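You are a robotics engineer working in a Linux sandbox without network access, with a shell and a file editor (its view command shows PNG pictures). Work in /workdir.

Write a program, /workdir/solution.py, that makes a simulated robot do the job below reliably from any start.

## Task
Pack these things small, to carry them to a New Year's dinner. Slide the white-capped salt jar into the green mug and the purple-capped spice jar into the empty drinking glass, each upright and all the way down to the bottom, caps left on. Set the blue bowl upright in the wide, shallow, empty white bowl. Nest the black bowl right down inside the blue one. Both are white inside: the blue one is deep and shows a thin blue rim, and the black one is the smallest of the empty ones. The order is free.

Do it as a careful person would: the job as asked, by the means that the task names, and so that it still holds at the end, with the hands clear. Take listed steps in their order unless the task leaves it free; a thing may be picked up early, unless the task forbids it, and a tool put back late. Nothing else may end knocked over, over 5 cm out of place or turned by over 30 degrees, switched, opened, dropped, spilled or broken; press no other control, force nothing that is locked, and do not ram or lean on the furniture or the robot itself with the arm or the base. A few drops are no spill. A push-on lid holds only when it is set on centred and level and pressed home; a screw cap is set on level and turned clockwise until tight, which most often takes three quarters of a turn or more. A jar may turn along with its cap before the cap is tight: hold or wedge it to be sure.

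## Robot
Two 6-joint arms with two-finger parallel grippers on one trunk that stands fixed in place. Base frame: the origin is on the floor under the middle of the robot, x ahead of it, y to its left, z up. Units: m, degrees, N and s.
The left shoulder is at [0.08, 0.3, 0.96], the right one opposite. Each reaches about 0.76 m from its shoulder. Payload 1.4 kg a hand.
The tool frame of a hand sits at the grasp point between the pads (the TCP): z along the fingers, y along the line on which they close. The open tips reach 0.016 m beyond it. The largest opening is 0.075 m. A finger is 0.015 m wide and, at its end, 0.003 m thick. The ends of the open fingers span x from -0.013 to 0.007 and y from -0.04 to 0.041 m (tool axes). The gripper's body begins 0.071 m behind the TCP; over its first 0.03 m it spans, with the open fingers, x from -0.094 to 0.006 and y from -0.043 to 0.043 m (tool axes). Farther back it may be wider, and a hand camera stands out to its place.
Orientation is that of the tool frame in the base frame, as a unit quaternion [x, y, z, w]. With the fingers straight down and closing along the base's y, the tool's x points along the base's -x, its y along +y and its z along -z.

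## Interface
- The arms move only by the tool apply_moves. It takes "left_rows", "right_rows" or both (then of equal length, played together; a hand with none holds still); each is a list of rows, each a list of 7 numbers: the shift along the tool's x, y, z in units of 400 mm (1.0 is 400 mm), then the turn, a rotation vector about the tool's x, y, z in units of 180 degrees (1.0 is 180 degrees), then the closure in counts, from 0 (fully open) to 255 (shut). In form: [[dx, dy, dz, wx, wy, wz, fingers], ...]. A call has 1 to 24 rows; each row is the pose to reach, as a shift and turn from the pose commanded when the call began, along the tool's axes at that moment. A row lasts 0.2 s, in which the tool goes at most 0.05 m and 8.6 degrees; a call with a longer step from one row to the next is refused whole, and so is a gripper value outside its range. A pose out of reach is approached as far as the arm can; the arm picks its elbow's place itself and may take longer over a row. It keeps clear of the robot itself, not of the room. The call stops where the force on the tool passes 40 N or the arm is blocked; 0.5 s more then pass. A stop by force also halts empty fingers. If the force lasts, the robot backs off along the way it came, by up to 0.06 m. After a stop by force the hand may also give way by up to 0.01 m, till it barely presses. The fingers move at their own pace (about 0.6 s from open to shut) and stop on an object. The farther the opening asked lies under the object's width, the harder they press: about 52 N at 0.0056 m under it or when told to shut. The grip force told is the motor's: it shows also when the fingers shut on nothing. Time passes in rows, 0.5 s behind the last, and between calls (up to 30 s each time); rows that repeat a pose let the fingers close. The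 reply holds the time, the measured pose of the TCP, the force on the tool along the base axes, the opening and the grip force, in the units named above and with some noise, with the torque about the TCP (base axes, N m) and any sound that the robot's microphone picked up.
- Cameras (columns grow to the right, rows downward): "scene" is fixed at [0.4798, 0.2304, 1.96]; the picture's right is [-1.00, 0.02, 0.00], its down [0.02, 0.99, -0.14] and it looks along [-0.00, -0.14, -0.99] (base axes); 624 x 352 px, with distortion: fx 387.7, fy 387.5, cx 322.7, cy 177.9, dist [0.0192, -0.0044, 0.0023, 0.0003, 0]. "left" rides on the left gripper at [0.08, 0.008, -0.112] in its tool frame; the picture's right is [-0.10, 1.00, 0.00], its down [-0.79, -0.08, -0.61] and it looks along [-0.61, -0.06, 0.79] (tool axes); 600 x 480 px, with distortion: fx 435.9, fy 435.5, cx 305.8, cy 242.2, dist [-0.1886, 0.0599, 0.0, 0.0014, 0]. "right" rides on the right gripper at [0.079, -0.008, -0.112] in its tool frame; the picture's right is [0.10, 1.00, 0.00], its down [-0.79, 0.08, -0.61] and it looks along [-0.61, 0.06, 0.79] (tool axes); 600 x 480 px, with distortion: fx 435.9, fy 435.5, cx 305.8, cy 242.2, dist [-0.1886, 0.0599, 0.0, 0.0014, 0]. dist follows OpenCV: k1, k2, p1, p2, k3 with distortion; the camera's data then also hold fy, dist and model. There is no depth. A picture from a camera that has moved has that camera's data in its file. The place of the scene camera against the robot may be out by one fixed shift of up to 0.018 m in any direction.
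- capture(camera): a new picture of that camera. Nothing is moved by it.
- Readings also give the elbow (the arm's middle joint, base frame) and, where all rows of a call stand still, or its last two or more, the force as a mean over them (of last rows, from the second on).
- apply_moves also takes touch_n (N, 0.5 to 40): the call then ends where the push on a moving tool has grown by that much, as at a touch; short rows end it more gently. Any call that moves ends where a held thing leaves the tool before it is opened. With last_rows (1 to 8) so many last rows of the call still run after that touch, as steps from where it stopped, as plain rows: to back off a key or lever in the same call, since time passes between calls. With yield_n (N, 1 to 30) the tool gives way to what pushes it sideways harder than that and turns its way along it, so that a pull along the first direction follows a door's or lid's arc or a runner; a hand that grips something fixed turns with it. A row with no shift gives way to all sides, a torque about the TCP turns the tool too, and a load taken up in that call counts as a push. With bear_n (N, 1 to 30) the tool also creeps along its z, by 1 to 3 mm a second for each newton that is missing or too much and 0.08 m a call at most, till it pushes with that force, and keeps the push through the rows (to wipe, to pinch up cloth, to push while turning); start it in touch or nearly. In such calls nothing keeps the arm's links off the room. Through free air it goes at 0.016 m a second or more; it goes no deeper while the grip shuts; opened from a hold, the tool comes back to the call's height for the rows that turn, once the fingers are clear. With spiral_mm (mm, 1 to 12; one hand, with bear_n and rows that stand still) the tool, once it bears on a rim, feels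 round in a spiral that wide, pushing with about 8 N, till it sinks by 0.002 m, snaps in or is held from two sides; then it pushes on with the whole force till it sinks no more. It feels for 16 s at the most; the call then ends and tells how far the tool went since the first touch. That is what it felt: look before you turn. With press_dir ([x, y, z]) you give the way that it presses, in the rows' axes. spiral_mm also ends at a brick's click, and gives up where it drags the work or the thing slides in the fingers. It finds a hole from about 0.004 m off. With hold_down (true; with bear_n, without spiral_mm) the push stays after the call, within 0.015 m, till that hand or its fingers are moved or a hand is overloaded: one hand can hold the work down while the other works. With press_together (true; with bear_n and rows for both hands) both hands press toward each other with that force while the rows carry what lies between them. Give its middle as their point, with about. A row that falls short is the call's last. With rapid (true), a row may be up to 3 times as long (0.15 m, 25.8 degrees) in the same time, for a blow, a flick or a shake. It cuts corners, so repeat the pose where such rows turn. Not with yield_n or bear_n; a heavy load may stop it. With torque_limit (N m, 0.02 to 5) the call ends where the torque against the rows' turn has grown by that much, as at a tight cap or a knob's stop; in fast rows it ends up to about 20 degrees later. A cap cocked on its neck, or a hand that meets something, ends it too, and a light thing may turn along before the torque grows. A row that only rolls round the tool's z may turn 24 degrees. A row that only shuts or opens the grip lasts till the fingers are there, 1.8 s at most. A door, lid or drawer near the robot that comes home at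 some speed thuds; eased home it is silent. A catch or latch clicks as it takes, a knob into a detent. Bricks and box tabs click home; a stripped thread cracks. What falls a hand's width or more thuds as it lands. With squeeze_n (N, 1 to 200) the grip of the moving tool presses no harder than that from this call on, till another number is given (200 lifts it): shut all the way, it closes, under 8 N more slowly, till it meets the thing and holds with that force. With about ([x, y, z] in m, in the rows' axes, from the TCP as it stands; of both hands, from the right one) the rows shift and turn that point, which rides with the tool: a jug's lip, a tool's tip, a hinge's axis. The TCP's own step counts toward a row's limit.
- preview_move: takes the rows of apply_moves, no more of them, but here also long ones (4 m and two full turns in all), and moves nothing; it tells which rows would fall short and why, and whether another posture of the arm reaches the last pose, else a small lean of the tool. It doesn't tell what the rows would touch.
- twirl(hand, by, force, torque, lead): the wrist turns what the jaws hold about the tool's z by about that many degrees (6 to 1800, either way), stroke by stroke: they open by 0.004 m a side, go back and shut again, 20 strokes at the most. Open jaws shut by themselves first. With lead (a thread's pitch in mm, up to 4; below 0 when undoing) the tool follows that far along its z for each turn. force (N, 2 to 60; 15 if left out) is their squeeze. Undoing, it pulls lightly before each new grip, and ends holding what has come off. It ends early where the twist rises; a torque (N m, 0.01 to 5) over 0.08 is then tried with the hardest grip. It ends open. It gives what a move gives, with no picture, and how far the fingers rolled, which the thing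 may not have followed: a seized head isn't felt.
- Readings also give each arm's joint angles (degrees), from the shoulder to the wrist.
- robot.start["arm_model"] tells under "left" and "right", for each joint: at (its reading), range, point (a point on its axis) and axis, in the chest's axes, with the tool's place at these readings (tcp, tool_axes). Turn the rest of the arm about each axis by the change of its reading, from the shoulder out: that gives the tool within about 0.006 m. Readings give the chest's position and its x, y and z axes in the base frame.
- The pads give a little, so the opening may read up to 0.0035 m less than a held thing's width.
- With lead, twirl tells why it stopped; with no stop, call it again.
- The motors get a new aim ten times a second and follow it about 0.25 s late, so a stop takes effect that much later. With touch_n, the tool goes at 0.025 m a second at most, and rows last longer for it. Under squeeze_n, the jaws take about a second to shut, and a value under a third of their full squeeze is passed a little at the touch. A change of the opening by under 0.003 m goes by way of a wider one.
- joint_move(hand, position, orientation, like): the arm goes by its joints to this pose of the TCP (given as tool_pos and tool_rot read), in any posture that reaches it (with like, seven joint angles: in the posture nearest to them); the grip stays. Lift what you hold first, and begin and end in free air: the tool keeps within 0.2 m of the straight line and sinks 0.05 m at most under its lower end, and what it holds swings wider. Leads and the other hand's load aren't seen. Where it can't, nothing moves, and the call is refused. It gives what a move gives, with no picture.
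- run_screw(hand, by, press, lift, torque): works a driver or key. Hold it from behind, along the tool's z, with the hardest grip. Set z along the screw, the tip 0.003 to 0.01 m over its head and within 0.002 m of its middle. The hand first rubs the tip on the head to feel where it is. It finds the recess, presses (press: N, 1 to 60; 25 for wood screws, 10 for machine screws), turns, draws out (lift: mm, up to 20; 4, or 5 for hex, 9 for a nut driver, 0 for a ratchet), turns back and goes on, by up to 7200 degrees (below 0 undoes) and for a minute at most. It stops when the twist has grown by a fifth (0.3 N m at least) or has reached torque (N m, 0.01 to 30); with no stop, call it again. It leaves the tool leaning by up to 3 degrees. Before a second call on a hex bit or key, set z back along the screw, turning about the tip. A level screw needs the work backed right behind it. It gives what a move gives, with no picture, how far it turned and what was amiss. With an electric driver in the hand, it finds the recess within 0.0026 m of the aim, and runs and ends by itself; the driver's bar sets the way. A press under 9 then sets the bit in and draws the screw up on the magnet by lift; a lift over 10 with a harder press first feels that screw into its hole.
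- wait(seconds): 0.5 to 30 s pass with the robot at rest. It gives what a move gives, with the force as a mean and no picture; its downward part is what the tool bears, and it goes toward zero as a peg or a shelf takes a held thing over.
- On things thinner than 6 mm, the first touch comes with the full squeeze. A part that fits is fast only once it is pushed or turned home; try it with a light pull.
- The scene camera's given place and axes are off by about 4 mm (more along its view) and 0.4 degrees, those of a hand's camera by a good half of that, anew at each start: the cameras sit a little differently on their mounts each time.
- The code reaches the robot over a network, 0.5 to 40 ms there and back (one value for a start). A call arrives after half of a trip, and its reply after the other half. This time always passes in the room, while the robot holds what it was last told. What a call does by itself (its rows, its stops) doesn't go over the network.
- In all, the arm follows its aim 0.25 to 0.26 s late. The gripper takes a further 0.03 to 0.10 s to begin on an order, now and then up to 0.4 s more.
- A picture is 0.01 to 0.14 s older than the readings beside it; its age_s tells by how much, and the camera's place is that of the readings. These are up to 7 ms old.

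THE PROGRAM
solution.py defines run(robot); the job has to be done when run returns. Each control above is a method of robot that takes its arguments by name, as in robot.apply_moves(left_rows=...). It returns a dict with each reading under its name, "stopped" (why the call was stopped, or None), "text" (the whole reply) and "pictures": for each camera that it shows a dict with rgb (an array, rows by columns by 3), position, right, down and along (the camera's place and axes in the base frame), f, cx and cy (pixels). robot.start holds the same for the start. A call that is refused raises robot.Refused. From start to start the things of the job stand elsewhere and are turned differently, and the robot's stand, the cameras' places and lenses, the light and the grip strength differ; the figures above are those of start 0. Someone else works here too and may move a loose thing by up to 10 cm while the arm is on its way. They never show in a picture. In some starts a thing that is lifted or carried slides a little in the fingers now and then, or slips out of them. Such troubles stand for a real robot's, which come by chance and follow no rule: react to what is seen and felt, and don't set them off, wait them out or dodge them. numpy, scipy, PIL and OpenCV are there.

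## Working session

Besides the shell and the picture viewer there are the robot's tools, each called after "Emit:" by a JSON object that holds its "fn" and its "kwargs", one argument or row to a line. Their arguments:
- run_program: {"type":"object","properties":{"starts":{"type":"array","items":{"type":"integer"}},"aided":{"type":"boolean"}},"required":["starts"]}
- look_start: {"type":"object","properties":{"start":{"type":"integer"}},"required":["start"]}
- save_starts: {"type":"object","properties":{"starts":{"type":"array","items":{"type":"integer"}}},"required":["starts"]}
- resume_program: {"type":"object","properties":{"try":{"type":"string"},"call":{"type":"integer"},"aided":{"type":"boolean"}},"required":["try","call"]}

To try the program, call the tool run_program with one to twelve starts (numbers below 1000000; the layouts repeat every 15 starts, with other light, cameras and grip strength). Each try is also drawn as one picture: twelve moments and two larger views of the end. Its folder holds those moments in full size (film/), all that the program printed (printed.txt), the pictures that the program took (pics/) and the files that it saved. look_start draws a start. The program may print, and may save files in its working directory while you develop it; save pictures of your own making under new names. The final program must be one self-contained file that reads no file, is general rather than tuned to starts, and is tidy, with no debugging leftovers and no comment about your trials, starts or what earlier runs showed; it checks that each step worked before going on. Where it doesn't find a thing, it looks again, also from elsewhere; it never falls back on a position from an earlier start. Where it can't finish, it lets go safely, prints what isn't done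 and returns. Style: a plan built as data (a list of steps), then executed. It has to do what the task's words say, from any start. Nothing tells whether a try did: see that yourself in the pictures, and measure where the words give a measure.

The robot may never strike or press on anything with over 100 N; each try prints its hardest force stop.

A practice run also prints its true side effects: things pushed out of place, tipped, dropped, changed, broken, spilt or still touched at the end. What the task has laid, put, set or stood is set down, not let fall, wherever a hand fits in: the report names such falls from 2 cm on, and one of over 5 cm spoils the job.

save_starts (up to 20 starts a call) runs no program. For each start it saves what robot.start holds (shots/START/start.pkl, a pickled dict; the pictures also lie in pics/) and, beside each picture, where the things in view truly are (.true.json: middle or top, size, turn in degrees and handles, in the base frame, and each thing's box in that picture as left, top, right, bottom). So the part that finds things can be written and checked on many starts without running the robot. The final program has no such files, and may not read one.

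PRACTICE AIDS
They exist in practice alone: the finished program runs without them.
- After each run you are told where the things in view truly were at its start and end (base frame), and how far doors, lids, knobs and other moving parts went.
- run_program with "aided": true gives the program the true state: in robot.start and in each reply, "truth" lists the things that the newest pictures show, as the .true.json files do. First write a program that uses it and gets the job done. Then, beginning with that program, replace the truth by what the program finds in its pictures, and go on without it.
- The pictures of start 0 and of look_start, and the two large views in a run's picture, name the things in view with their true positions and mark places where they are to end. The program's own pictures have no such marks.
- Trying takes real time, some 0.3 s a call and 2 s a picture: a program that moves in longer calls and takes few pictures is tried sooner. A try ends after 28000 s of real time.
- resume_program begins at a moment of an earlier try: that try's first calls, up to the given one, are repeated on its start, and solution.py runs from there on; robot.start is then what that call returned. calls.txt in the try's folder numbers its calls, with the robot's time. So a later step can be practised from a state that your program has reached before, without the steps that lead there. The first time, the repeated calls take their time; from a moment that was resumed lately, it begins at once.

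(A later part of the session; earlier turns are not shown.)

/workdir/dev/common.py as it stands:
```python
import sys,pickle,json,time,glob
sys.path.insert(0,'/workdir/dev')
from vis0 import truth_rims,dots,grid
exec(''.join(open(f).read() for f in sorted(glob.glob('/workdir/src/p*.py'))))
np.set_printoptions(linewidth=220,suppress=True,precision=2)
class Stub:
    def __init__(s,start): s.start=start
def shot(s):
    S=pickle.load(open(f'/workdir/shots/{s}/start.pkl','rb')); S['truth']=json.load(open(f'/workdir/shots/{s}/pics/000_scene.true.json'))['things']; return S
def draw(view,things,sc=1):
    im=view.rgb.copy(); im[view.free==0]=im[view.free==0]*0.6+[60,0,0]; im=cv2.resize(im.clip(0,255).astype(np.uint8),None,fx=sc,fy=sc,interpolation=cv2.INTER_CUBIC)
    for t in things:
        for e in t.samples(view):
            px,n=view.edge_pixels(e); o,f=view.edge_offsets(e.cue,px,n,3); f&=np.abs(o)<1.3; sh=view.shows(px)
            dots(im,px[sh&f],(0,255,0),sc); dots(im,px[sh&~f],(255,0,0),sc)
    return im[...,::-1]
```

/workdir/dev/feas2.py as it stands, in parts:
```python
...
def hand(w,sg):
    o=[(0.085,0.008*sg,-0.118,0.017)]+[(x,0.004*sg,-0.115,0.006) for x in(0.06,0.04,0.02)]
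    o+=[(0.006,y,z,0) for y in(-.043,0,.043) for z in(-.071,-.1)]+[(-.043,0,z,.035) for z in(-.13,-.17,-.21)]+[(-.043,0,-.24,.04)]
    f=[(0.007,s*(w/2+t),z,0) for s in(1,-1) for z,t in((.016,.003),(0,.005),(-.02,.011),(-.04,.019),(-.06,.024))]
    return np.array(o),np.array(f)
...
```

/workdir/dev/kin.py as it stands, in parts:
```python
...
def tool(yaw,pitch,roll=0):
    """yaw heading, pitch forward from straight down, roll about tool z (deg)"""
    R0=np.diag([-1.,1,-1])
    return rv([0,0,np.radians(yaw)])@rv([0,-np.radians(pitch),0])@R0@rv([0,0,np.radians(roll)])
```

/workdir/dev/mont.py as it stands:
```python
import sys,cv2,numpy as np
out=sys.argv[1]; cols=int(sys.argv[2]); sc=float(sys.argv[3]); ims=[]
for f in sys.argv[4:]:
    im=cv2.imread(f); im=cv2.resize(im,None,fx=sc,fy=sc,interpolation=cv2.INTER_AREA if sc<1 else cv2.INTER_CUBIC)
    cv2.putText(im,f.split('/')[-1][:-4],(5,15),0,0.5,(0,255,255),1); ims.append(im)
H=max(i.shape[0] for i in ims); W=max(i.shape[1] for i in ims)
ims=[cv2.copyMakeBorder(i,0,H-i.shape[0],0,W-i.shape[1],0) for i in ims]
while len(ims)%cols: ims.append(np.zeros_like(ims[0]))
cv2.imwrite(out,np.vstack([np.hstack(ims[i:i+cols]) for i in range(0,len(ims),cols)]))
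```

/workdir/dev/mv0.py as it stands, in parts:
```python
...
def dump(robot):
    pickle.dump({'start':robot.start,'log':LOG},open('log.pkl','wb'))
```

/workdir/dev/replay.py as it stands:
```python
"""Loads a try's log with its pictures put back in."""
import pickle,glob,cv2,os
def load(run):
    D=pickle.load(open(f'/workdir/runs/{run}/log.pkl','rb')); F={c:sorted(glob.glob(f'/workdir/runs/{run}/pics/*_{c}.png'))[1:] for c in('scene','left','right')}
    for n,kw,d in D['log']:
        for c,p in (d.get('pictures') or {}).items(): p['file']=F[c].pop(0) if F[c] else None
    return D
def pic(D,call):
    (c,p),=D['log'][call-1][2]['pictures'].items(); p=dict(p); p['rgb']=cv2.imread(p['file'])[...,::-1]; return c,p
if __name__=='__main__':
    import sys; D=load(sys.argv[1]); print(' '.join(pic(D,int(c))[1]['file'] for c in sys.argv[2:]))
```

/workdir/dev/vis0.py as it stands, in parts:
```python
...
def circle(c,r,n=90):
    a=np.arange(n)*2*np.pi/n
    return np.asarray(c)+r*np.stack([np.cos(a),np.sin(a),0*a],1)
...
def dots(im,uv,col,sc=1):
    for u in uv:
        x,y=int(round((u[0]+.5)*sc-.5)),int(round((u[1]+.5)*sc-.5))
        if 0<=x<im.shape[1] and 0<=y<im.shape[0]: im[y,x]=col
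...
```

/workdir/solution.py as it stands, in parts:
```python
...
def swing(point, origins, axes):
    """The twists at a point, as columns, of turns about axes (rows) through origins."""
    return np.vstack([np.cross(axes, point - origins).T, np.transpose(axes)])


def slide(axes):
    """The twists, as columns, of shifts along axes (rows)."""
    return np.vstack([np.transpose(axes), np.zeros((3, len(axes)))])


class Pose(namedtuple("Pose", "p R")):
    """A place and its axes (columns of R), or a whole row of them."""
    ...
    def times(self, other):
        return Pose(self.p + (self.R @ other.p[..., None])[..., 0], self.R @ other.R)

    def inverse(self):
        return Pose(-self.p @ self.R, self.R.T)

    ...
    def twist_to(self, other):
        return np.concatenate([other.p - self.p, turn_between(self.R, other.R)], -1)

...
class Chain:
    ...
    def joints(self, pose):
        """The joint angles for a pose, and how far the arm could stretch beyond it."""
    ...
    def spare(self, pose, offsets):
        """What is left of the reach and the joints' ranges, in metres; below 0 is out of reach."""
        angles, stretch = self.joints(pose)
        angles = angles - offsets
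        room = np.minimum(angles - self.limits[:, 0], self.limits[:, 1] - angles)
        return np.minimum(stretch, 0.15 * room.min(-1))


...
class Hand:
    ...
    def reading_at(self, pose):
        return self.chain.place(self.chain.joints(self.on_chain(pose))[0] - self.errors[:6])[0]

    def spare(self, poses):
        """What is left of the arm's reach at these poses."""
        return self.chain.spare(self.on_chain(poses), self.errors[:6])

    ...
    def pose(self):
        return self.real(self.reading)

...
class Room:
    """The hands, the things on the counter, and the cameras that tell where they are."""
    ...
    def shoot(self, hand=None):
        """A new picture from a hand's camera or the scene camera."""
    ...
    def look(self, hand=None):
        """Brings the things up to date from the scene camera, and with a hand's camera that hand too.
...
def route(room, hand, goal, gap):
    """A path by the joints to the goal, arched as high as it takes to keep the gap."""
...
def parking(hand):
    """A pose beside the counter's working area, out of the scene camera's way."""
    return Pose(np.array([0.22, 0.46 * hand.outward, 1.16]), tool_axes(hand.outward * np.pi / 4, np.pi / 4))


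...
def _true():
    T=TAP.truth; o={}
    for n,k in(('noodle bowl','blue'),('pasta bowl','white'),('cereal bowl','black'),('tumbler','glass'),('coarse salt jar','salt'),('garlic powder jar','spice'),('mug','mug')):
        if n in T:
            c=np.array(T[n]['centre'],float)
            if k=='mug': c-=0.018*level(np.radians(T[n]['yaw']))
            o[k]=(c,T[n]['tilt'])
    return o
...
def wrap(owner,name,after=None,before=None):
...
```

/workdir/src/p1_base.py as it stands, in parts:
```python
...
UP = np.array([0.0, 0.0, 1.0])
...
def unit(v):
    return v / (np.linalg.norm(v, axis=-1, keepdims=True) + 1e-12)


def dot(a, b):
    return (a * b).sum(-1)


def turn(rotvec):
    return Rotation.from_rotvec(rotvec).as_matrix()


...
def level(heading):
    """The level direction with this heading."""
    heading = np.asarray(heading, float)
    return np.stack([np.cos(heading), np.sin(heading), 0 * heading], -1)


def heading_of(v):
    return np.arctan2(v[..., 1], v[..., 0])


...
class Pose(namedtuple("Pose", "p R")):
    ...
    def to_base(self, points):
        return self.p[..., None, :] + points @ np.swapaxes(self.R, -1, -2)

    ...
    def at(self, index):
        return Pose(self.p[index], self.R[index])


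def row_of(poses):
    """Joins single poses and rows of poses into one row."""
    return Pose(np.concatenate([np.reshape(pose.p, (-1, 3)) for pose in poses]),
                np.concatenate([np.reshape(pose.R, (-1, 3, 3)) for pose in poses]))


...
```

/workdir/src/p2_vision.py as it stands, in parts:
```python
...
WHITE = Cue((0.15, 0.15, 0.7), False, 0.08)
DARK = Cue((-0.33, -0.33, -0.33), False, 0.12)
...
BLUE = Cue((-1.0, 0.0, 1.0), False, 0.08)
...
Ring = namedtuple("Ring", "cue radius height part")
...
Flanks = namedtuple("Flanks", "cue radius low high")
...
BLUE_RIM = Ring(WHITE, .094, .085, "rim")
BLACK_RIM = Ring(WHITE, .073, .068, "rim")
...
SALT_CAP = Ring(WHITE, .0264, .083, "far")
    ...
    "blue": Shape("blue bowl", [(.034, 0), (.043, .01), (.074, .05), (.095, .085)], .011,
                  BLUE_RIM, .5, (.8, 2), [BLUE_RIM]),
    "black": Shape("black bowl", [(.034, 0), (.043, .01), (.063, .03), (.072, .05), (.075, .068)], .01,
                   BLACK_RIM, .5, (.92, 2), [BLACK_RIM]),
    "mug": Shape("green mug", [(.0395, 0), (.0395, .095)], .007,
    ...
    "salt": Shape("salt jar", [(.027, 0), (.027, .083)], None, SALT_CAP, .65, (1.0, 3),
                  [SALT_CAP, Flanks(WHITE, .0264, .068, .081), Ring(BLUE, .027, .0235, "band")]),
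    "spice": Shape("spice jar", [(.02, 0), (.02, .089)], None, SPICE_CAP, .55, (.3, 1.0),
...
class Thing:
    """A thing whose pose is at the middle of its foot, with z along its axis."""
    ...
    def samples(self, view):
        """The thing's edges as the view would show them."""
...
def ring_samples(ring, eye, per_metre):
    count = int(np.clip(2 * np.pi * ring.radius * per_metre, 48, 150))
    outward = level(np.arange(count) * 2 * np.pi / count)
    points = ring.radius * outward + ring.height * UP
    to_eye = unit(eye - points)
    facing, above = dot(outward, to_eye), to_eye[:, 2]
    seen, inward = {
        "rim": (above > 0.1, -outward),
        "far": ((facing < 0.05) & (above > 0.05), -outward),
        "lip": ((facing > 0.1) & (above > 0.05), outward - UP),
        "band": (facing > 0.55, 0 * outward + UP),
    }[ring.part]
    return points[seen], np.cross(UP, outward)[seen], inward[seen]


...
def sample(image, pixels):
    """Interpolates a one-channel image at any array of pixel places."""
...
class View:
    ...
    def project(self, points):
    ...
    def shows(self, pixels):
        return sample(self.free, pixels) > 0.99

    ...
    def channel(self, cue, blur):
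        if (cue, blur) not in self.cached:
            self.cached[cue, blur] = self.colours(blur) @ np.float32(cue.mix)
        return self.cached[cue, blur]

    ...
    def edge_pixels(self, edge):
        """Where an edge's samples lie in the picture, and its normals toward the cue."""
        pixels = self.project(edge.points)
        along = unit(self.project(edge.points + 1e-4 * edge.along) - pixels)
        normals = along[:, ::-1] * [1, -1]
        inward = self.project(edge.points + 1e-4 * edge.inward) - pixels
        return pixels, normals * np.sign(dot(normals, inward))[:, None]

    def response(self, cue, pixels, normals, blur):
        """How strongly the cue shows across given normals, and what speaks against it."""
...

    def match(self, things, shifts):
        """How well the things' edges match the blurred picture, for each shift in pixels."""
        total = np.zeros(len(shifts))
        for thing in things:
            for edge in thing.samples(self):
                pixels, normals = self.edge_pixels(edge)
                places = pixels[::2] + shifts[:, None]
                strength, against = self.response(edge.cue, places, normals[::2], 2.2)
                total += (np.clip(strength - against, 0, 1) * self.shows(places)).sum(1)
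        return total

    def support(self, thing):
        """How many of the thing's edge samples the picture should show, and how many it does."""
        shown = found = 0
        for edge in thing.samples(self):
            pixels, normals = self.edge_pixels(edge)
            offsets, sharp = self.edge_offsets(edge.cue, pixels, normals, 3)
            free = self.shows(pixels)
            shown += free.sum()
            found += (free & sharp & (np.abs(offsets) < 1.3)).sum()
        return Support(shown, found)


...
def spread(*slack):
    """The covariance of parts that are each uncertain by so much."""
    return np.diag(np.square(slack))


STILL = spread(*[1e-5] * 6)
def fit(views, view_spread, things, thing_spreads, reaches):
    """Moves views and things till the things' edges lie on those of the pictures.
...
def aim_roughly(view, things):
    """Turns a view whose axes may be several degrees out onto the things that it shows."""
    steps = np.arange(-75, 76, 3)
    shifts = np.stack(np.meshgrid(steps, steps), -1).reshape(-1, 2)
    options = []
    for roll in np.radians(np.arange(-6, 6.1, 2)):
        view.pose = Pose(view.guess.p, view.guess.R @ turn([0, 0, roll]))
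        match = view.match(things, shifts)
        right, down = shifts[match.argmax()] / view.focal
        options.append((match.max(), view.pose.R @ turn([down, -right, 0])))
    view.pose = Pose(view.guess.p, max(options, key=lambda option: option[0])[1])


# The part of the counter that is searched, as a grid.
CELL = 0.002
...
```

View /workdir/view/m.png

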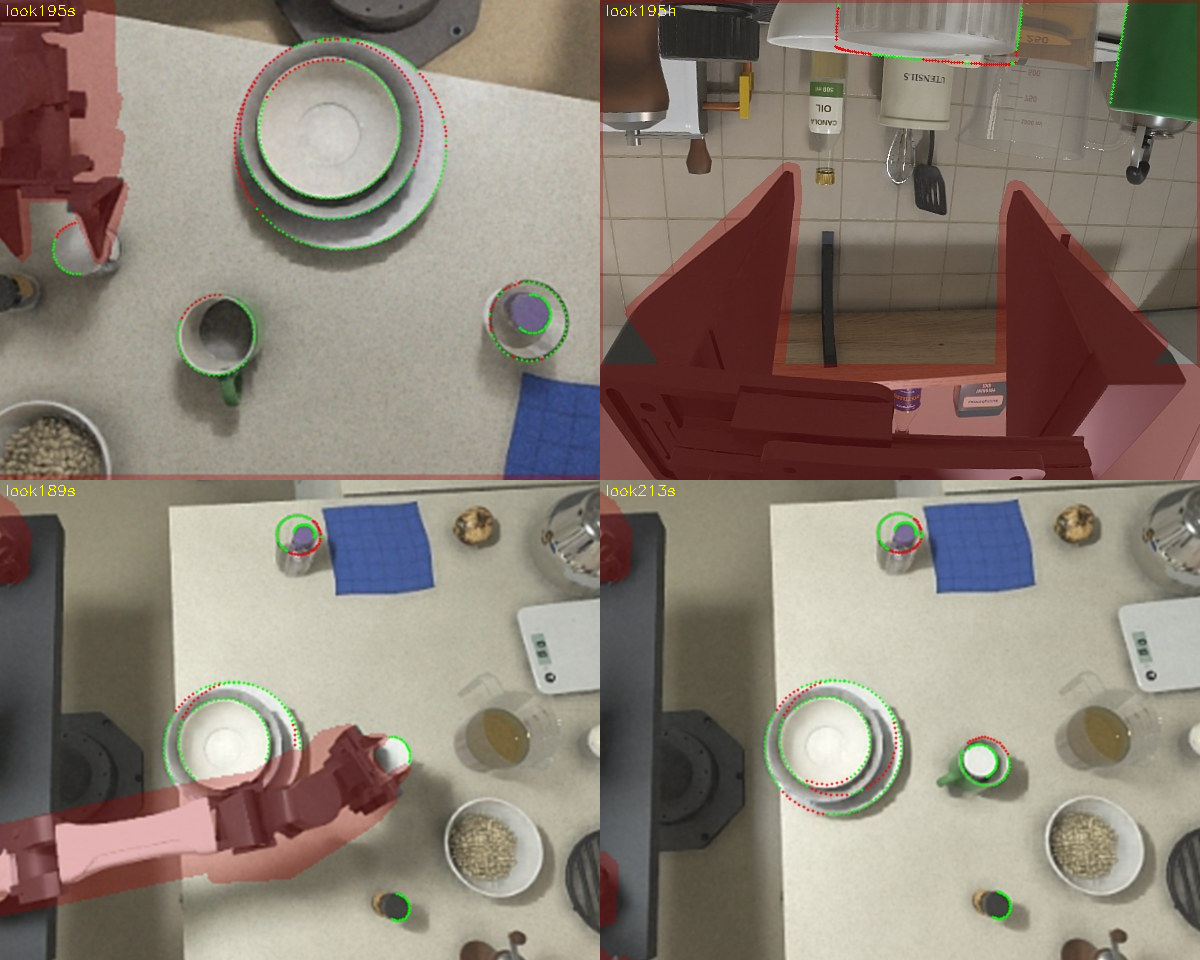

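```bash
cd /workdir && cat >> dev/replay.py <<'EOF'
class End(BaseException): pass
class Replay:
    class Refused(Exception): pass
    def __init__(s,run,upto=10**9): s.D=load(run); s.start=s.D['start']; s.i=0; s.upto=min(upto,len(s.D['log']))
    def next(s,name):
        if s.i>=s.upto: raise End()
        n,kw,d=s.D['log'][s.i]; s.i+=1
        if n!=name: print('replay differs at',s.i,n,name); raise End()
        if n=='capture': c,p=pic(s.D,s.i); d={**d,'pictures':{c:p}}
        return d
    def apply_moves(s,**k): return s.next('apply_moves')
    def capture(s,**k): return s.next('capture')
    def wait(s,**k): return s.next('wait')
def rerun(run,upto=10**9,src=None):
    """Runs a try's own program on its log; returns its globals and the Room."""
    os.makedirs('/tmp/rp',exist_ok=True); os.chdir('/tmp/rp'); G={}
    exec(compile(open(src or f'/workdir/runs/{run}/solution.py').read(),'sol','exec'),G); rooms=[]; init=G['Room'].__init__
    def grab(self,*a): rooms.append(self); init(self,*a)
    G['Room'].__init__=grab
    try: G['run'](Replay(run,upto))
    except End: pass
    return G,rooms[0]
EOF
cat > /tmp/a.py <<'EOF'
import sys; sys.path.insert(0,'/workdir/dev')
from replay import *
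G,room=rerun('008_start1'); globals().update({k:v for k,v in G.items() if k[0]!='_'})
h=room.hands[0]; print(np.degrees(h.chain.limits).T); print(np.degrees(h.chain.joints(h.reading)[0]),h.spare(h.pose))
p=route(room,h,parking(h),.035); s=h.spare(p); i=s.argmin(); print(i,len(s),s[i],np.degrees(h.chain.joints(h.reading_at(p))[0][[0,i,-1]]))
EOF
python3 /tmp/a.py; grep "#" runs/008_start1/debug.txt | grep -v capture | tail -9 | cut -c1-150
```

```text
blue the blue bowl has moved
blue the left arm doesn't reach
CRASH ol", line 1329, in place
  File "sol", line 1239, in park
  File "sol", line 801, in follow
Trouble: the left arm doesn't reach

During handling of the above exception, another exception occurred:

Traceback (most recent call last):
  File "sol", line 1442, in run
  File "sol", line 1356, in run
  File "sol", line 1239, in park
  File "sol", line 801, in follow
Trouble: the left arm doesn't reach

[[-120.    -88.01  -11.75  -74.23  -88.01 -117.37]
 [ 120.    117.99  161.25  101.77   87.99  118.63]]
[-36.12  -7.91 110.54  18.02  17.17  41.39] 0.13277294305988668
57 68 -0.26059469928204865 [[ -36.12   -7.91  110.54   18.02   17.17   41.39]
 [-140.77  -32.31   81.72  201.31    0.26 -173.58]
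 [  45.7   -27.62   76.58   87.2    -1.76    3.42]]
  #127 l n6 t176 d[ 15.45 -18.97  13.71] p[ 450.   113.3 1012.3] F[0.1, 0.0, -2.1] w12.2 g45.9   
  #130 l n3 t177 d[  7.28 -10.56   8.26] p[450.8 111.9 997.5] F[2.0, -1.0, -1.5] w12.2 g45.9   
  #131 l n3 t178 d[-1.04 -0.34 -4.35] p[449.2 112.  994.5] F[2.1, -0.2, -3.9] w12.2 g46.4   
  #132 l n3 t179 d[-2.4   7.   -4.85] p[449.  113.3 997.9] F[1.8, -1.4, -5.7] w12.2 g46.0   
  #133 l n10 t182 d[0. 0. 0.] p[451.7 114.2 988.3] F[-0.3, -0.5, -1.9] w12.2 g46.2 {'bear_n': 2}  
  #136 l n2 t184 d[0. 0. 0.] p[ 462.3  111.8 1002.2] F[-0.2, -0.6, -1.5] w14.1 g0.1   
  #137 l n8 t186 d[  2.78  -4.44 -39.33] p[ 433.8  123.3 1019.7] F[4.0, -1.4, -1.7] w14.4 g3.0   
  #138 l n2 t187 d[0. 0. 0.] p[ 433.3  122.8 1023.6] F[0.5, -0.6, -2.2] w75.1 g0.0   
  #141 l n2 t189 d[0. 0. 0.] p[ 433.3  122.8 1023.7] F[0.6, -1.2, -1.2] w75.1 g0.1   
```

```bash
cd /workdir && cat > dev/cases.py <<'EOF'
"""Replays tries and stores the state at each look: python3 dev/cases.py RUN..."""
import sys; sys.path.insert(0,'/workdir/dev')
from replay import *
import re
for run in sys.argv[1:]:
    src=open(f'/workdir/runs/{run}/solution.py').read()+'''
CASES=[]
def _case(r,room,hand=None):
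    P=lambda p:(p.p.copy(),p.R.copy())
    CASES.append(dict(call=len(TAP.log),side=hand and hand.side,scene=P(room.scene_pose),things={k:P(t.pose) for k,t in room.things.items()},held=hand and hand.held and hand.held.name,
      hands={h.side:dict(errors=h.errors.copy(),mount=P(h.mount),reading=P(h.reading),opening=h.opening) for h in room.hands},truth=_true(),edge=room.edge))
wrap(Room,'look',_case)
'''
    open('/tmp/sol_c.py','w').write(src); G,room=rerun(run,src='/tmp/sol_c.py'); pickle.dump(G['CASES'],open(f'/workdir/runs/{run}/cases.pkl','wb')); print(run,len(G['CASES']))
EOF
cat >> dev/common.py <<'EOF'
import replay
class Cam:
    def __init__(s,D): s.D=D; s.start=D['start']; s.call=0
    def capture(s,camera):
        for c in (s.call,s.call-1):
            if camera in s.D['log'][c-1][2].get('pictures',{}): return {'pictures':{camera:replay.pic(s.D,c)[1]}}
def cases(run):
    """Yields (case, room, hand) with the room as it was after each look."""
    D=replay.load(run); cam=Cam(D); room=Room(cam)
    for c in pickle.load(open(f'/workdir/runs/{run}/cases.pkl','rb')):
        cam.call=c['call']; room.scene_pose=Pose(*c['scene']); room.edge=c['edge']; room.things={k:Thing(k,Pose(*p)) for k,p in c['things'].items()}
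        for h in room.hands:
            s=c['hands'][h.side]; h.errors=s['errors'].copy(); h.mount=Pose(*s['mount']); h.reading=Pose(*s['reading']); h.opening=s['opening']; h.held=None
        yield c,room,next((h for h in room.hands if h.side==c['side']),None)
MID=dict(blue=.0425,white=.0225,black=.034,glass=.046,salt=.04,spice=.043,mug=.0475)
def miss(t,c): return (t.foot+MID[t.name]*t.axis-c['truth'][t.name][0])*1e3
EOF
python3 dev/cases.py 008_start1 008_start2 008_start4 2>&1 | grep "^008"
python3 - <<'EOF'
p='/workdir/src/p2_vision.py'; s=open(p).read()
s=s.replace('''BLUE_RIM, .5, (.8, 2), [BLUE_RIM]),''','''BLUE_RIM, .5, (.8, 2), [BLUE_RIM, Ring(BLUE, .0925, .0845, "lip")]),''')
s=s.replace('''BLACK_RIM, .5, (.92, 2), [BLACK_RIM]),''','''BLACK_RIM, .5, (.92, 2), [BLACK_RIM, Ring(DARK, .073, .068, "lip")]),''')
s=s.replace('''[SALT_CAP, Flanks(WHITE, .0264, .068, .081), Ring(BLUE, .027, .0235, "band")]),''','''[SALT_CAP, Flanks(BLUE, .027, .024, .028), Ring(BLUE, .027, .0235, "band")]),''')
open(p,'w').write(s)
EOF
cat > dev/t_held.py <<'EOF'
exec(open('/workdir/dev/common.py').read())
def grip_spread(tool,thing,S):
    motions=np.hstack([slide(tool.R.T),swing(thing.foot,tool.p,tool.R.T)]); return motions@S@motions.T
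ims=[]
for run in sys.argv[1:]:
    prev=None; grip=None
    for c,room,h in cases(run):
        if not c['held']: grip=None; prev=(c,dict(room.things),h and h.pose); continue
        t=room.things[c['held']]
        if t.is_jar: continue
        if grip is None: grip=h.pose.inverse().times(prev[1][t.name].pose); g0=grip
        h.held=t; tool=h.pose; t.pose=tool.times(grip); sv,hv=room.shoot().view,room.shoot(h).view
        S=grip_spread(tool,t,spread(.003,.002,.003,.1,.1,.1))
        vs=block_diag(STILL,spread(.001,.001,.001,1e-5,1e-5,1e-5))
        fit([hv,sv],vs,[t],[S],(40,28,18,10,6,4,3))
        grip=tool.inverse().times(t.pose)
        bias=np.mean([miss(room.things[k],c) for k in('mug','glass','salt')],0)
        print(run[-6:],c['call'],t.name,'miss',(miss(t,c)-bias).round(1),'tilt',np.degrees(t.tilt).round(1),c['truth'][t.name][1],'turn',np.degrees(g0.twist_to(grip)[3:]).round(1),tuple(map(int,hv.support(t))),tuple(map(int,sv.support(t))))
        cv2.imwrite(f"/workdir/view/h{run[-1]}_{c['call']}.jpg",draw(hv,[t]))
EOF
python3 dev/t_held.py 008_start2 008_start4 008_start1
```

```text
008_start1 21
008_start2 40
008_start4 46
start2 100 blue miss [-0.5 -3.1 -3.8] tilt 1.9 2 turn [-0.4 -1.6 -0.7] (96, 35) (62, 52)
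start2 103 blue miss [-0.6 -6.4  0. ] tilt 12.8 13 turn [ 2.3 -7.  -4.2] (114, 12) (61, 44)
start2 106 blue miss [-0.6  7.7 -1.7] tilt 12.4 12 turn [  3.5  -5.3 -10.6] (104, 23) (75, 26)
start2 112 blue miss [ 3.   2.4 -1.6] tilt 11.0 8 turn [ 3.1 -8.  -9.5] (108, 23) (80, 35)
start2 116 blue miss [ 3.9  2.2 -4.7] tilt 4.5 9 turn [ 2.9 -6.6 -7.2] (110, 19) (77, 40)
start2 120 blue miss [ 2.3  1.1 -7.9] tilt 4.2 7 turn [ 4.1 -1.8  0.3] (119, 29) (62, 46)
start2 139 black miss [-1.7 -0.3 -0.3] tilt 1.7 2 turn [-2.6 -1.1 -1.2] (49, 44) (42, 38)
start2 142 black miss [-2.4 -0.5  0. ] tilt 3.2 3 turn [-2.9 -0.6 -1.8] (46, 39) (39, 35)
start2 145 black miss [-3.7  0.3  4. ] tilt 2.1 1 turn [-2.3  0.3 -2.2] (48, 41) (52, 38)
start2 151 black miss [-0.3 -0.8  4.5] tilt 14.9 12 turn [ 4.4 -2.4 -8.3] (83, 39) (62, 58)
start2 155 black miss [-0.8  1.   0.7] tilt 9.2 9 turn [ 3.2 -0.6 -7.2] (81, 73) (55, 55)
start2 162 black miss [-2.   0.7 -0.5] tilt 3.9 3 turn [ 1.4 -0.4 -5.6] (62, 61) (52, 52)
start4 102 blue miss [-1.8 -3.7 -2.9] tilt 1.0 2 turn [-0.9 -0.8  1.8] (81, 38) (128, 96)
start4 105 blue miss [-1.  -3.  -6.3] tilt 7.6 13 turn [ 0.6 -0.5  2.7] (90, 29) (126, 87)
start4 108 blue miss [ 0.8  0.5 -8.5] tilt 8.3 15 turn [2.4 0.6 1.5] (90, 24) (102, 67)
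start4 114 blue miss [ 1.8  1.9 -8.3] tilt 1.4 7 turn [1.8 1.3 1.4] (88, 25) (109, 71)
start4 118 blue miss [-10.5   6.3  -4.9] tilt 6.2 9 turn [ 3.9  4.8 -3.9] (82, 34) (101, 36)
start4 125 blue miss [ 1.   0.6 -6.4] tilt 5.6 6 turn [3.7 0.  2.6] (92, 25) (116, 78)
start4 146 black miss [-0.5  2.3 -0.9] tilt 0.3 0 turn [-0.3  0.2 -0.7] (44, 44) (74, 57)
start4 164 black miss [-0.7  1.7 -0.2] tilt 1.8 2 turn [-0.6  1.1  1.4] (38, 38) (77, 57)
start4 167 black miss [-1.6  1.2  0.9] tilt 6.1 5 turn [-0.9  1.   1.2] (37, 37) (72, 56)
start4 170 black miss [ 0.4  3.6 14. ] tilt 1.6 6 turn [ 1.9  2.8 -1.5] (18, 7) (76, 72)
start4 174 black miss [ 1.2  5.3 14.9] tilt 0.7 7 turn [0.3 3.5 1.2] (17, 8) (86, 80)
start4 178 black miss [ 1.5  3.6 14.7] tilt 1.8 7 turn [0.6 1.3 0.2] (25, 6) (70, 70)
start4 185 black miss [ 2.3  4.5 12.7] tilt 2.4 7 turn [-0.   2.4  1.2] (18, 12) (81, 81)
start1 115 blue miss [-0.8 -4.  -4.1] tilt 2.9 1 turn [ 3.1  0.8 -0.1] (19, 16) (81, 71)
start1 118 blue miss [-0.  -4.9 -4.2] tilt 10.1 9 turn [ 4.2 -0.2 -4.2] (29, 29) (81, 70)
start1 121 blue miss [-0.7 -0.1 13.3] tilt 4.6 5 turn [-4.6 -3.9 -6.5] (31, 25) (66, 48)
start1 125 blue miss [-2.4  0.4  7.9] tilt 5.4 1 turn [-2.3 -0.9 -6.8] (26, 26) (69, 45)
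start1 129 blue miss [ 1.3 -1.1 18.4] tilt 11.9 1 turn [-6.6 -5.9 -5.4] (61, 34) (67, 42)
start1 135 blue miss [ 2.1 -1.5 19.1] tilt 13.4 3 turn [-5.9 -6.6 -4.9] (62, 39) (65, 42)
```

```bash
cd /workdir/view && python3 ../dev/mont.py m.png 3 0.75 h2_100.jpg h2_103.jpg h4_108.jpg h4_170.jpg h1_118.jpg h1_129.jpg
```

```text
(no output)
```

View /workdir/view/m.png

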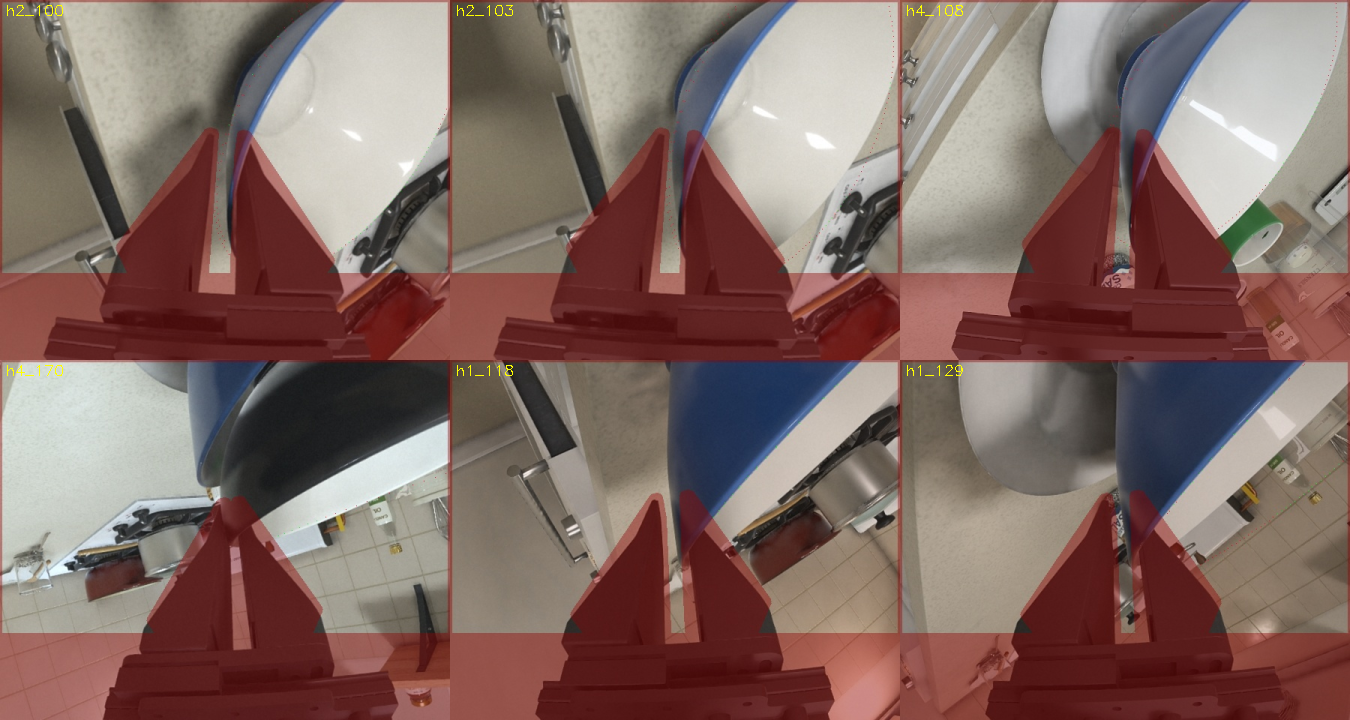

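```bash
cd /workdir && python3 - <<'EOF'
p='/workdir/src/p2_vision.py'; s=open(p).read()
s=s.replace('''        "rim": (above > 0.1, -outward),''','''        "rim": (above > 0.04, -outward),''')
s=s.replace('''        "lip": ((facing > 0.1) & (above > 0.05), outward - UP),''','''        "lip": (facing > 0.1, outward - UP),''')
old=s[s.index('    def match(self, things, shifts):'):s.index('    def support(self, thing):')]
new='''    def match(self, cue, pixels, normals, blur):
        """For each row of edge pixels, how well it matches the blurred picture."""
        strength, against = self.response(cue, pixels, normals, blur)
        strength = np.maximum(strength - against, 0) * self.shows(pixels)
        return (strength / (strength + 1)).sum(-1)

    def blur_for(self, thing, length):
        """A length at the thing, in whole pixels."""
        return max(round(length * self.focal[0] / np.linalg.norm(thing.top - self.pose.p)), 1)

'''
s=s.replace(old,new)
old=s[s.index('        match = view.match(things, shifts)'):s.index('        right, down = shifts')]
new='''        match = np.zeros(len(shifts))
        for edge in (edge for thing in things for edge in thing.samples(view)):
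            pixels, normals = view.edge_pixels(edge)
            match += view.match(edge.cue, pixels[::2] + shifts[:, None], normals[::2], 2.2)
'''
s=s.replace(old,new)
s=s.replace('''# The part of the counter that is searched''','''def search(score, anchor, pose, slack):
    """The pose with the best score among those that differ from pose by a twist of the anchor.

    The twist is in the anchor's axes and about as large as slack. score takes a row of poses
    and a length by which to blur the pictures, and gives up to 1 for each pose.
    """
    chance = np.random.default_rng(0)
    relative = anchor.inverse().times(pose)
    middle, cloud = np.zeros(6), np.eye(6)
    for blur in (0.003, 0.003, 0.002, 0.0015, 0.001, 0.0007, 0.0005):
        tries = chance.multivariate_normal(middle, cloud, 1500)
        twists = tries * slack
        poses = anchor.times(Pose(twists[:, :3], turn(twists[:, 3:]))).times(relative)
        order = np.argsort(0.004 * dot(tries, tries) - score(poses, blur))
        middle, cloud = tries[order[:8]].mean(0), 1.5 * np.cov(tries[order[:30]].T)
    return poses.at(order[0])


def edge_score(views, thing):
    """A score for poses of the thing: how well its edges match the views."""
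    edges = [(view, edge.cue, (edge.points - thing.foot) @ thing.pose.R, *view.edge_pixels(edge))
             for view in views for edge in thing.samples(view)]

    def score(poses, blur):
        total, count = np.zeros(len(poses.p)), 1
        for view, cue, points, pixels, normals in edges:
            shown = view.shows(pixels)
            count += shown.sum()
            total += view.match(cue, view.project(poses.to_base(points[shown])), normals[shown],
                                view.blur_for(thing, blur))
        return total / count

    return score


class Imprint:
    """The pattern on the near side of a jar, by which it is recognised in later views."""

    def __init__(self, view, jar):
        eye = (view.pose.p - jar.foot) @ jar.pose.R
        around = jar.radius * level(heading_of(eye) + np.arcsin(np.linspace(-0.95, 0.95, 17)))
        points = (around + np.arange(0.018, jar.height + 0.003, 0.0025)[:, None, None] * UP).reshape(-1, 3)
        self.view, self.jar, self.cue = view, copy(jar), jar.shape.edges[-1].cue
        self.points = points[view.shows(view.project(jar.pose.to_base(points)))]

    def pattern(self, view, poses, blur):
        pixels = view.project(poses.to_base(self.points))
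        return sample(view.channel(self.cue, self.view.blur_for(self.jar, blur)), pixels), view.shows(pixels)

    def likeness(self, view, poses, blur):
        """The correlation with the pattern that the view shows, for each pose of the jar."""
        patterns, shown = self.pattern(view, poses, blur)
        pair = [patterns, self.pattern(self.view, self.jar.pose, blur)[0]]
        count = shown.sum(-1, keepdims=True) + 1
        pair = [unit((one - dot(one, shown)[..., None] / count) * shown) for one in pair]
        return dot(*pair)


# The part of the counter that is searched''')
open(p,'w').write(s)
p='/workdir/dev/common.py'; s=open(p).read()
s=s.replace("dots(im,px[sh&f],(0,255,0),sc); dots(im,px[sh&~f],(255,0,0),sc)","[cv2.circle(im,tuple(((p+.5)*sc-.5).round().astype(int).tolist()),2 if sc==1 else 1,(0,255,0) if ok else (255,0,0),-1) for p,ok in zip(px[sh],f[sh])]")
open(p,'w').write(s)
EOF
cat > dev/t_held.py <<'EOF'
exec(open('/workdir/dev/common.py').read())
for run in sys.argv[2:]:
    prev=None; grip=None
    for c,room,h in cases(run):
        if not c['held']: grip=None; prev=(c,dict(room.things),h and h.pose); continue
        t=room.things[c['held']]
        if t.is_jar!=(sys.argv[1]=='jar'): continue
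        h.held=t; tool=h.pose; first=grip is None
        if first: grip=h.pose.inverse().times(prev[1][t.name].pose); g0=grip
        t.pose=tool.times(grip); sv,hv=room.shoot().view,room.shoot(h).view; t0=time.time()
        if t.is_jar:
            if first: imp=Imprint(hv,t)
            t.pose=search(lambda P,b:imp.likeness(hv,P,b),tool,t.pose,np.array([.002,.001,.002,.03,.05,.03])); q=imp.likeness(hv,t.pose,.0005).round(2)
        else:
            sc=edge_score([hv,sv],t); t.pose=search(sc,tool,t.pose,np.array([.003,.003,.003,.08,.08,.08])); q=sc(row_of([t.pose]),.0005).round(2)
        grip=tool.inverse().times(t.pose)
        bias=np.mean([miss(room.things[k],c) for k in('mug','glass','white')],0)
        print(run[-6:],c['call'],t.name,'miss',(miss(t,c)-bias).round(1),'tilt',np.degrees(t.tilt).round(1),c['truth'][t.name][1],'turn',np.degrees(g0.twist_to(grip)[3:]).round(1),'top',((grip.to_base(t.height*UP[None])-g0.to_base(t.height*UP[None]))[0]*1e3).round(1),q,tuple(map(int,hv.support(t))),tuple(map(int,sv.support(t))),round(time.time()-t0,1))
        cv2.imwrite(f"/workdir/view/h{run[-1]}_{c['call']}.jpg",draw(hv,[t]))
EOF
python3 dev/t_held.py bowl 008_start2 008_start4 008_start1; python3 dev/t_held.py jar 008_start2 008_start4 008_start1
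```

```text
start2 100 blue miss [ 0.5 -2.7 -0.4] tilt 1.8 2 turn [ 1.9 -0.5  1.6] top [-1.3  4.9  0.9] [0.53] (81, 47) (63, 54) 0.2
start2 103 blue miss [ 1.2 -2.3 -0.4] tilt 13.0 13 turn [5.9 0.1 2.8] top [-2.1  2.5  6.4] [0.5] (76, 55) (72, 58) 0.2
start2 106 blue miss [-3.3  2.8  1.5] tilt 12.4 12 turn [7.8 0.6 2.2] top [-0.9  0.4  4.6] [0.58] (79, 63) (65, 37) 0.2
start2 112 blue miss [-1.7  1.2  1.1] tilt 8.0 8 turn [7.6 0.  2.9] top [-1.8  0.6  5.8] [0.63] (80, 65) (68, 46) 0.2
start2 116 blue miss [-1.4  1.  -0.1] tilt 8.8 9 turn [ 7.6 -0.1  2.9] top [-2.4  0.8  6.7] [0.64] (81, 70) (61, 46) 0.2
start2 120 blue miss [-0.7  1.5 -0.9] tilt 7.4 7 turn [ 7.6 -0.2  3.1] top [-2.3  1.   7.2] [0.65] (81, 69) (61, 46) 0.2
start2 139 black miss [ 0.4  1.1 -1. ] tilt 2.1 2 turn [-2.1 -1.3  0.2] top [ 1.6  1.  -2.6] [0.73] (75, 69) (42, 38) 0.2
start2 142 black miss [ 1.2 -1.2 -0.4] tilt 1.9 3 turn [-0.9 -2.5 -1.2] top [ 1.3  0.7 -2.6] [0.5] (73, 18) (41, 36) 0.2
start2 145 black miss [-1.8 -2.   4.8] tilt 0.6 1 turn [-1.8 -1.3 -0.5] top [ 2.1  0.4 -2.7] [0.69] (79, 67) (56, 43) 0.2
start2 151 black miss [-0.8  0.6  3.8] tilt 12.7 12 turn [ 4.1 -1.  -6.5] top [13.1 -4.   7.2] [0.73] (81, 78) (61, 57) 0.2
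start2 155 black miss [-0.8  0.3 -0. ] tilt 9.1 9 turn [ 3.9 -0.8 -6.4] top [13.2 -3.3  7.7] [0.75] (82, 75) (56, 56) 0.2
start2 162 black miss [-1.   0.7 -0.7] tilt 3.2 3 turn [ 0.9 -0.5 -5.1] top [11.2 -2.1  5.1] [0.69] (80, 59) (52, 52) 0.2
start4 102 blue miss [-1.6 -2.6  0.5] tilt 2.8 2 turn [2.1 0.9 2.4] top [-3.   3.6 -0.3] [0.53] (88, 47) (130, 116) 0.2
start4 105 blue miss [-1.1 -1.8  1.9] tilt 13.7 13 turn [6.5 1.8 2.8] top [-3.3  0.5  4.2] [0.56] (90, 48) (128, 116) 0.2
start4 108 blue miss [-1.7 -0.7  2.2] tilt 14.8 15 turn [9.2 2.6 2.6] top [-2.2 -1.5  6.4] [0.62] (87, 76) (103, 81) 0.2
start4 114 blue miss [-1.5 -1.2  2.8] tilt 7.5 7 turn [9.5 2.7 1.8] top [-1.4 -1.2  6. ] [0.68] (86, 71) (109, 93) 0.2
start4 118 blue miss [-1.4 -0.5  1.8] tilt 9.3 9 turn [9.2 2.3 2.7] top [-2.3 -1.1  6.6] [0.6] (87, 78) (103, 67) 0.2
start4 125 blue miss [-1.  -1.1  0.4] tilt 5.4 6 turn [8.5 2.1 2.5] top [-3.5 -0.8  6.9] [0.6] (90, 57) (102, 73) 0.2
start4 146 black miss [-0.5  3.2 -0.8] tilt 0.5 0 turn [-0.4 -0.2  0. ] top [ 1.3  0.4 -0.6] [0.7] (85, 81) (75, 58) 0.2
start4 164 black miss [0.  1.8 0.5] tilt 1.8 2 turn [-1.1  0.1  1.4] top [-1.7 -0.9 -1. ] [0.69] (84, 71) (78, 58) 0.2
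start4 167 black miss [-3.1  1.4  1.9] tilt 5.7 5 turn [-1.3  0.4  1.7] top [-0.2 -1.3 -3.2] [0.68] (87, 79) (74, 66) 0.2
start4 170 black miss [-1.4  0.4  3.4] tilt 6.5 6 turn [ 5.1  0.3 -4.6] top [10.5 -5.   8.2] [0.75] (83, 80) (75, 71) 0.2
start4 174 black miss [-1.   0.8  2.2] tilt 8.3 7 turn [ 5.2  0.2 -4.4] top [10.4 -4.7  8.6] [0.71] (86, 81) (76, 71) 0.2
start4 178 black miss [-2.1 -0.3  1.3] tilt 8.0 7 turn [ 5.7 -0.  -3.6] top [ 9.9 -4.6  8.8] [0.75] (85, 78) (68, 68) 0.2
start4 185 black miss [-0.8  0.4 -0.4] tilt 7.4 7 turn [ 5.4  0.2 -3.1] top [10.1 -4.   8.1] [0.79] (68, 61) (70, 69) 0.2
start1 115 blue miss [-1.1 -5.6 -1.5] tilt 0.9 1 turn [ 1.7 -0.6  0.6] top [-2.1 -0.3  2.8] [0.6] (93, 60) (82, 73) 0.2
start1 118 blue miss [-1.8 -5.3 -2. ] tilt 8.8 9 turn [ 2.1  0.2 -5.1] top [ 5.4 -1.2  5. ] [0.6] (80, 62) (80, 67) 0.2
start1 121 blue miss [ 0.5 -3.6 -1.4] tilt 5.4 5 turn [ 2.3  0.2 -5.7] top [ 6.1 -1.9  4.5] [0.62] (79, 69) (66, 30) 0.2
start1 125 blue miss [-1.8 -3.1 -0. ] tilt 1.2 1 turn [ 1.6  1.1 -6.7] top [ 8.  -1.7  2.9] [0.63] (78, 72) (69, 38) 0.2
start1 129 blue miss [-0.9 -2.3 -1. ] tilt 1.0 1 turn [ 0.9  2.  -7.6] top [ 9.9 -0.6  2.8] [0.61] (73, 72) (66, 42) 0.2
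start1 135 blue miss [-0.4 -1.8 -0.1] tilt 2.7 3 turn [ 1.   1.8 -7.8] top [ 9.9 -0.4  3.5] [0.67] (73, 72) (64, 47) 0.2
start2 61 spice miss [-1.5  1.2 -0.8] tilt 0.1 1 turn [-0.  0. -0.] top [0. 0. 0.] 1.0 (103, 63) (3, 3) 0.4
start2 64 spice miss [-2.2 -1.6 -1.2] tilt 1.7 2 turn [0.1 0.1 0. ] top [ 0.1 -0.   0. ] 0.99 (103, 66) (3, 0) 0.4
start2 67 spice miss [-3.3  2.1 -3. ] tilt 1.2 3 turn [ 0.7  1.4 -0.1] top [ 0.7 -0.2 -0.1] 0.95 (102, 34) (3, 3) 0.3
start2 71 spice miss [-3.1 -0.5 -4. ] tilt 0.4 2 turn [0.9 1.9 0. ] top [ 0.8 -0.2 -0.1] 0.95 (102, 35) (3, 3) 0.4
start2 75 spice miss [-1.9  0.7 -1.9] tilt 0.7 2 turn [ 0.7  2.1 -0.4] top [ 1.  -0.1 -0.2] 0.93 (102, 25) (0, 0) 0.4
start2 82 spice miss [-1.4  1.7 -1.3] tilt 4.0 5 turn [ 0.9  1.3 -0.3] top [ 0.4 -0.1 -0.3] 0.94 (101, 33) (0, 0) 0.4
start2 183 salt miss [-2.6  0.5 -1.7] tilt 0.1 3 turn [-0.  0.  0.] top [-0. -0.  0.] 1.0 (47, 1) (15, 5) 0.4
start2 186 salt miss [-2.4  1.4 -0.4] tilt 2.6 4 turn [0.2 0.3 0.1] top [-0.  -0.1  0.4] 0.95 (47, 1) (15, 4) 0.3
start2 189 salt miss [-0.6  1.  -2.2] tilt 8.8 10 turn [-0.1  1.4  0.1] top [-0.5  0.2  3.7] 0.81 (48, 3) (16, 15) 0.3
start2 195 salt miss [ 1.8  0.  -2.6] tilt 8.1 11 turn [-0.6  3.2 -0.2] top [-0.6  0.5  6.9] 0.79 (48, 1) (18, 18) 0.3
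start2 199 salt miss [ 0.4  0.3 -3.6] tilt 3.0 4 turn [0.2 6.3 0.3] top [-0.3  0.1  6.7] 0.62 (0, 0) (18, 16) 0.3
start2 206 salt miss [-6.  -3.9  4.7] tilt 11.3 3 turn [ 0.5 11.1  2.4] top [-4.4  0.   1.4] 0.42 (33, 0) (15, 15) 0.3
start4 60 spice miss [-0.3  0.2 -1.3] tilt 0.1 1 turn [-0. -0. -0.] top [-0.  0.  0.] 1.0 (136, 56) (12, 12) 0.3
start4 63 spice miss [ 1.   0.6 -2.5] tilt 2.8 3 turn [ 0.3  0.2 -0. ] top [-0.   0.   0.2] 0.99 (135, 48) (11, 11) 0.4
start4 66 spice miss [ 1.8  0.9 -3.3] tilt 2.3 3 turn [-0.   0.2 -0. ] top [-0.   0.1  0.1] 0.98 (135, 45) (6, 3) 0.4
start4 70 spice miss [ 1.8 -1.6 -4.3] tilt 1.2 2 turn [-0.1  0.1 -0.1] top [-0.   0.1  0.1] 0.98 (135, 44) (8, 3) 0.4
start4 74 spice miss [ 0.8 -0.5 -3.3] tilt 6.9 6 turn [-0.2  1.2 -0.2] top [0.2 0.2 0.3] 0.94 (135, 45) (11, 8) 0.4
start4 81 spice miss [-0.6  1.  -2. ] tilt 8.8 7 turn [-0.7  1.4 -0. ] top [ 0.7 -0.1 -0.5] 0.95 (135, 53) (5, 1) 0.5
start1 60 spice miss [-1.1  1.7 -0.9] tilt 0.1 0 turn [ 0.  0. -0.] top [-0.  0.  0.] 1.0 (135, 54) (9, 9) 0.5
start1 63 spice miss [-2.7  4.  -2.3] tilt 2.6 2 turn [-0.   0.4 -0. ] top [ 0.3  0.  -0.1] 0.99 (135, 52) (9, 9) 0.5
start1 66 spice miss [-6.  -0.5 -3.5] tilt 7.4 8 turn [-0.1 -0.4  0.2] top [ 0.2  0.3 -0.6] 0.91 (135, 10) (9, 1) 0.5
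start1 71 spice miss [-6.7 -1.9 -4.9] tilt 10.0 10 turn [-0.3 -0.2 -0.1] top [ 0.2  0.6 -0.4] 0.89 (135, 9) (10, 0) 0.5
start1 75 spice miss [-7.2 -2.6 -5.9] tilt 1.7 3 turn [-0.2  0.   0.5] top [ 0.3  0.5 -0.1] 0.91 (134, 20) (8, 0) 0.4
start1 82 spice miss [-7.9 -6.5 -4.3] tilt 0.8 2 turn [-1.   0.2  0.2] top [ 0.8  0.9 -1.5] 0.89 (134, 17) (7, 0) 0.4
```

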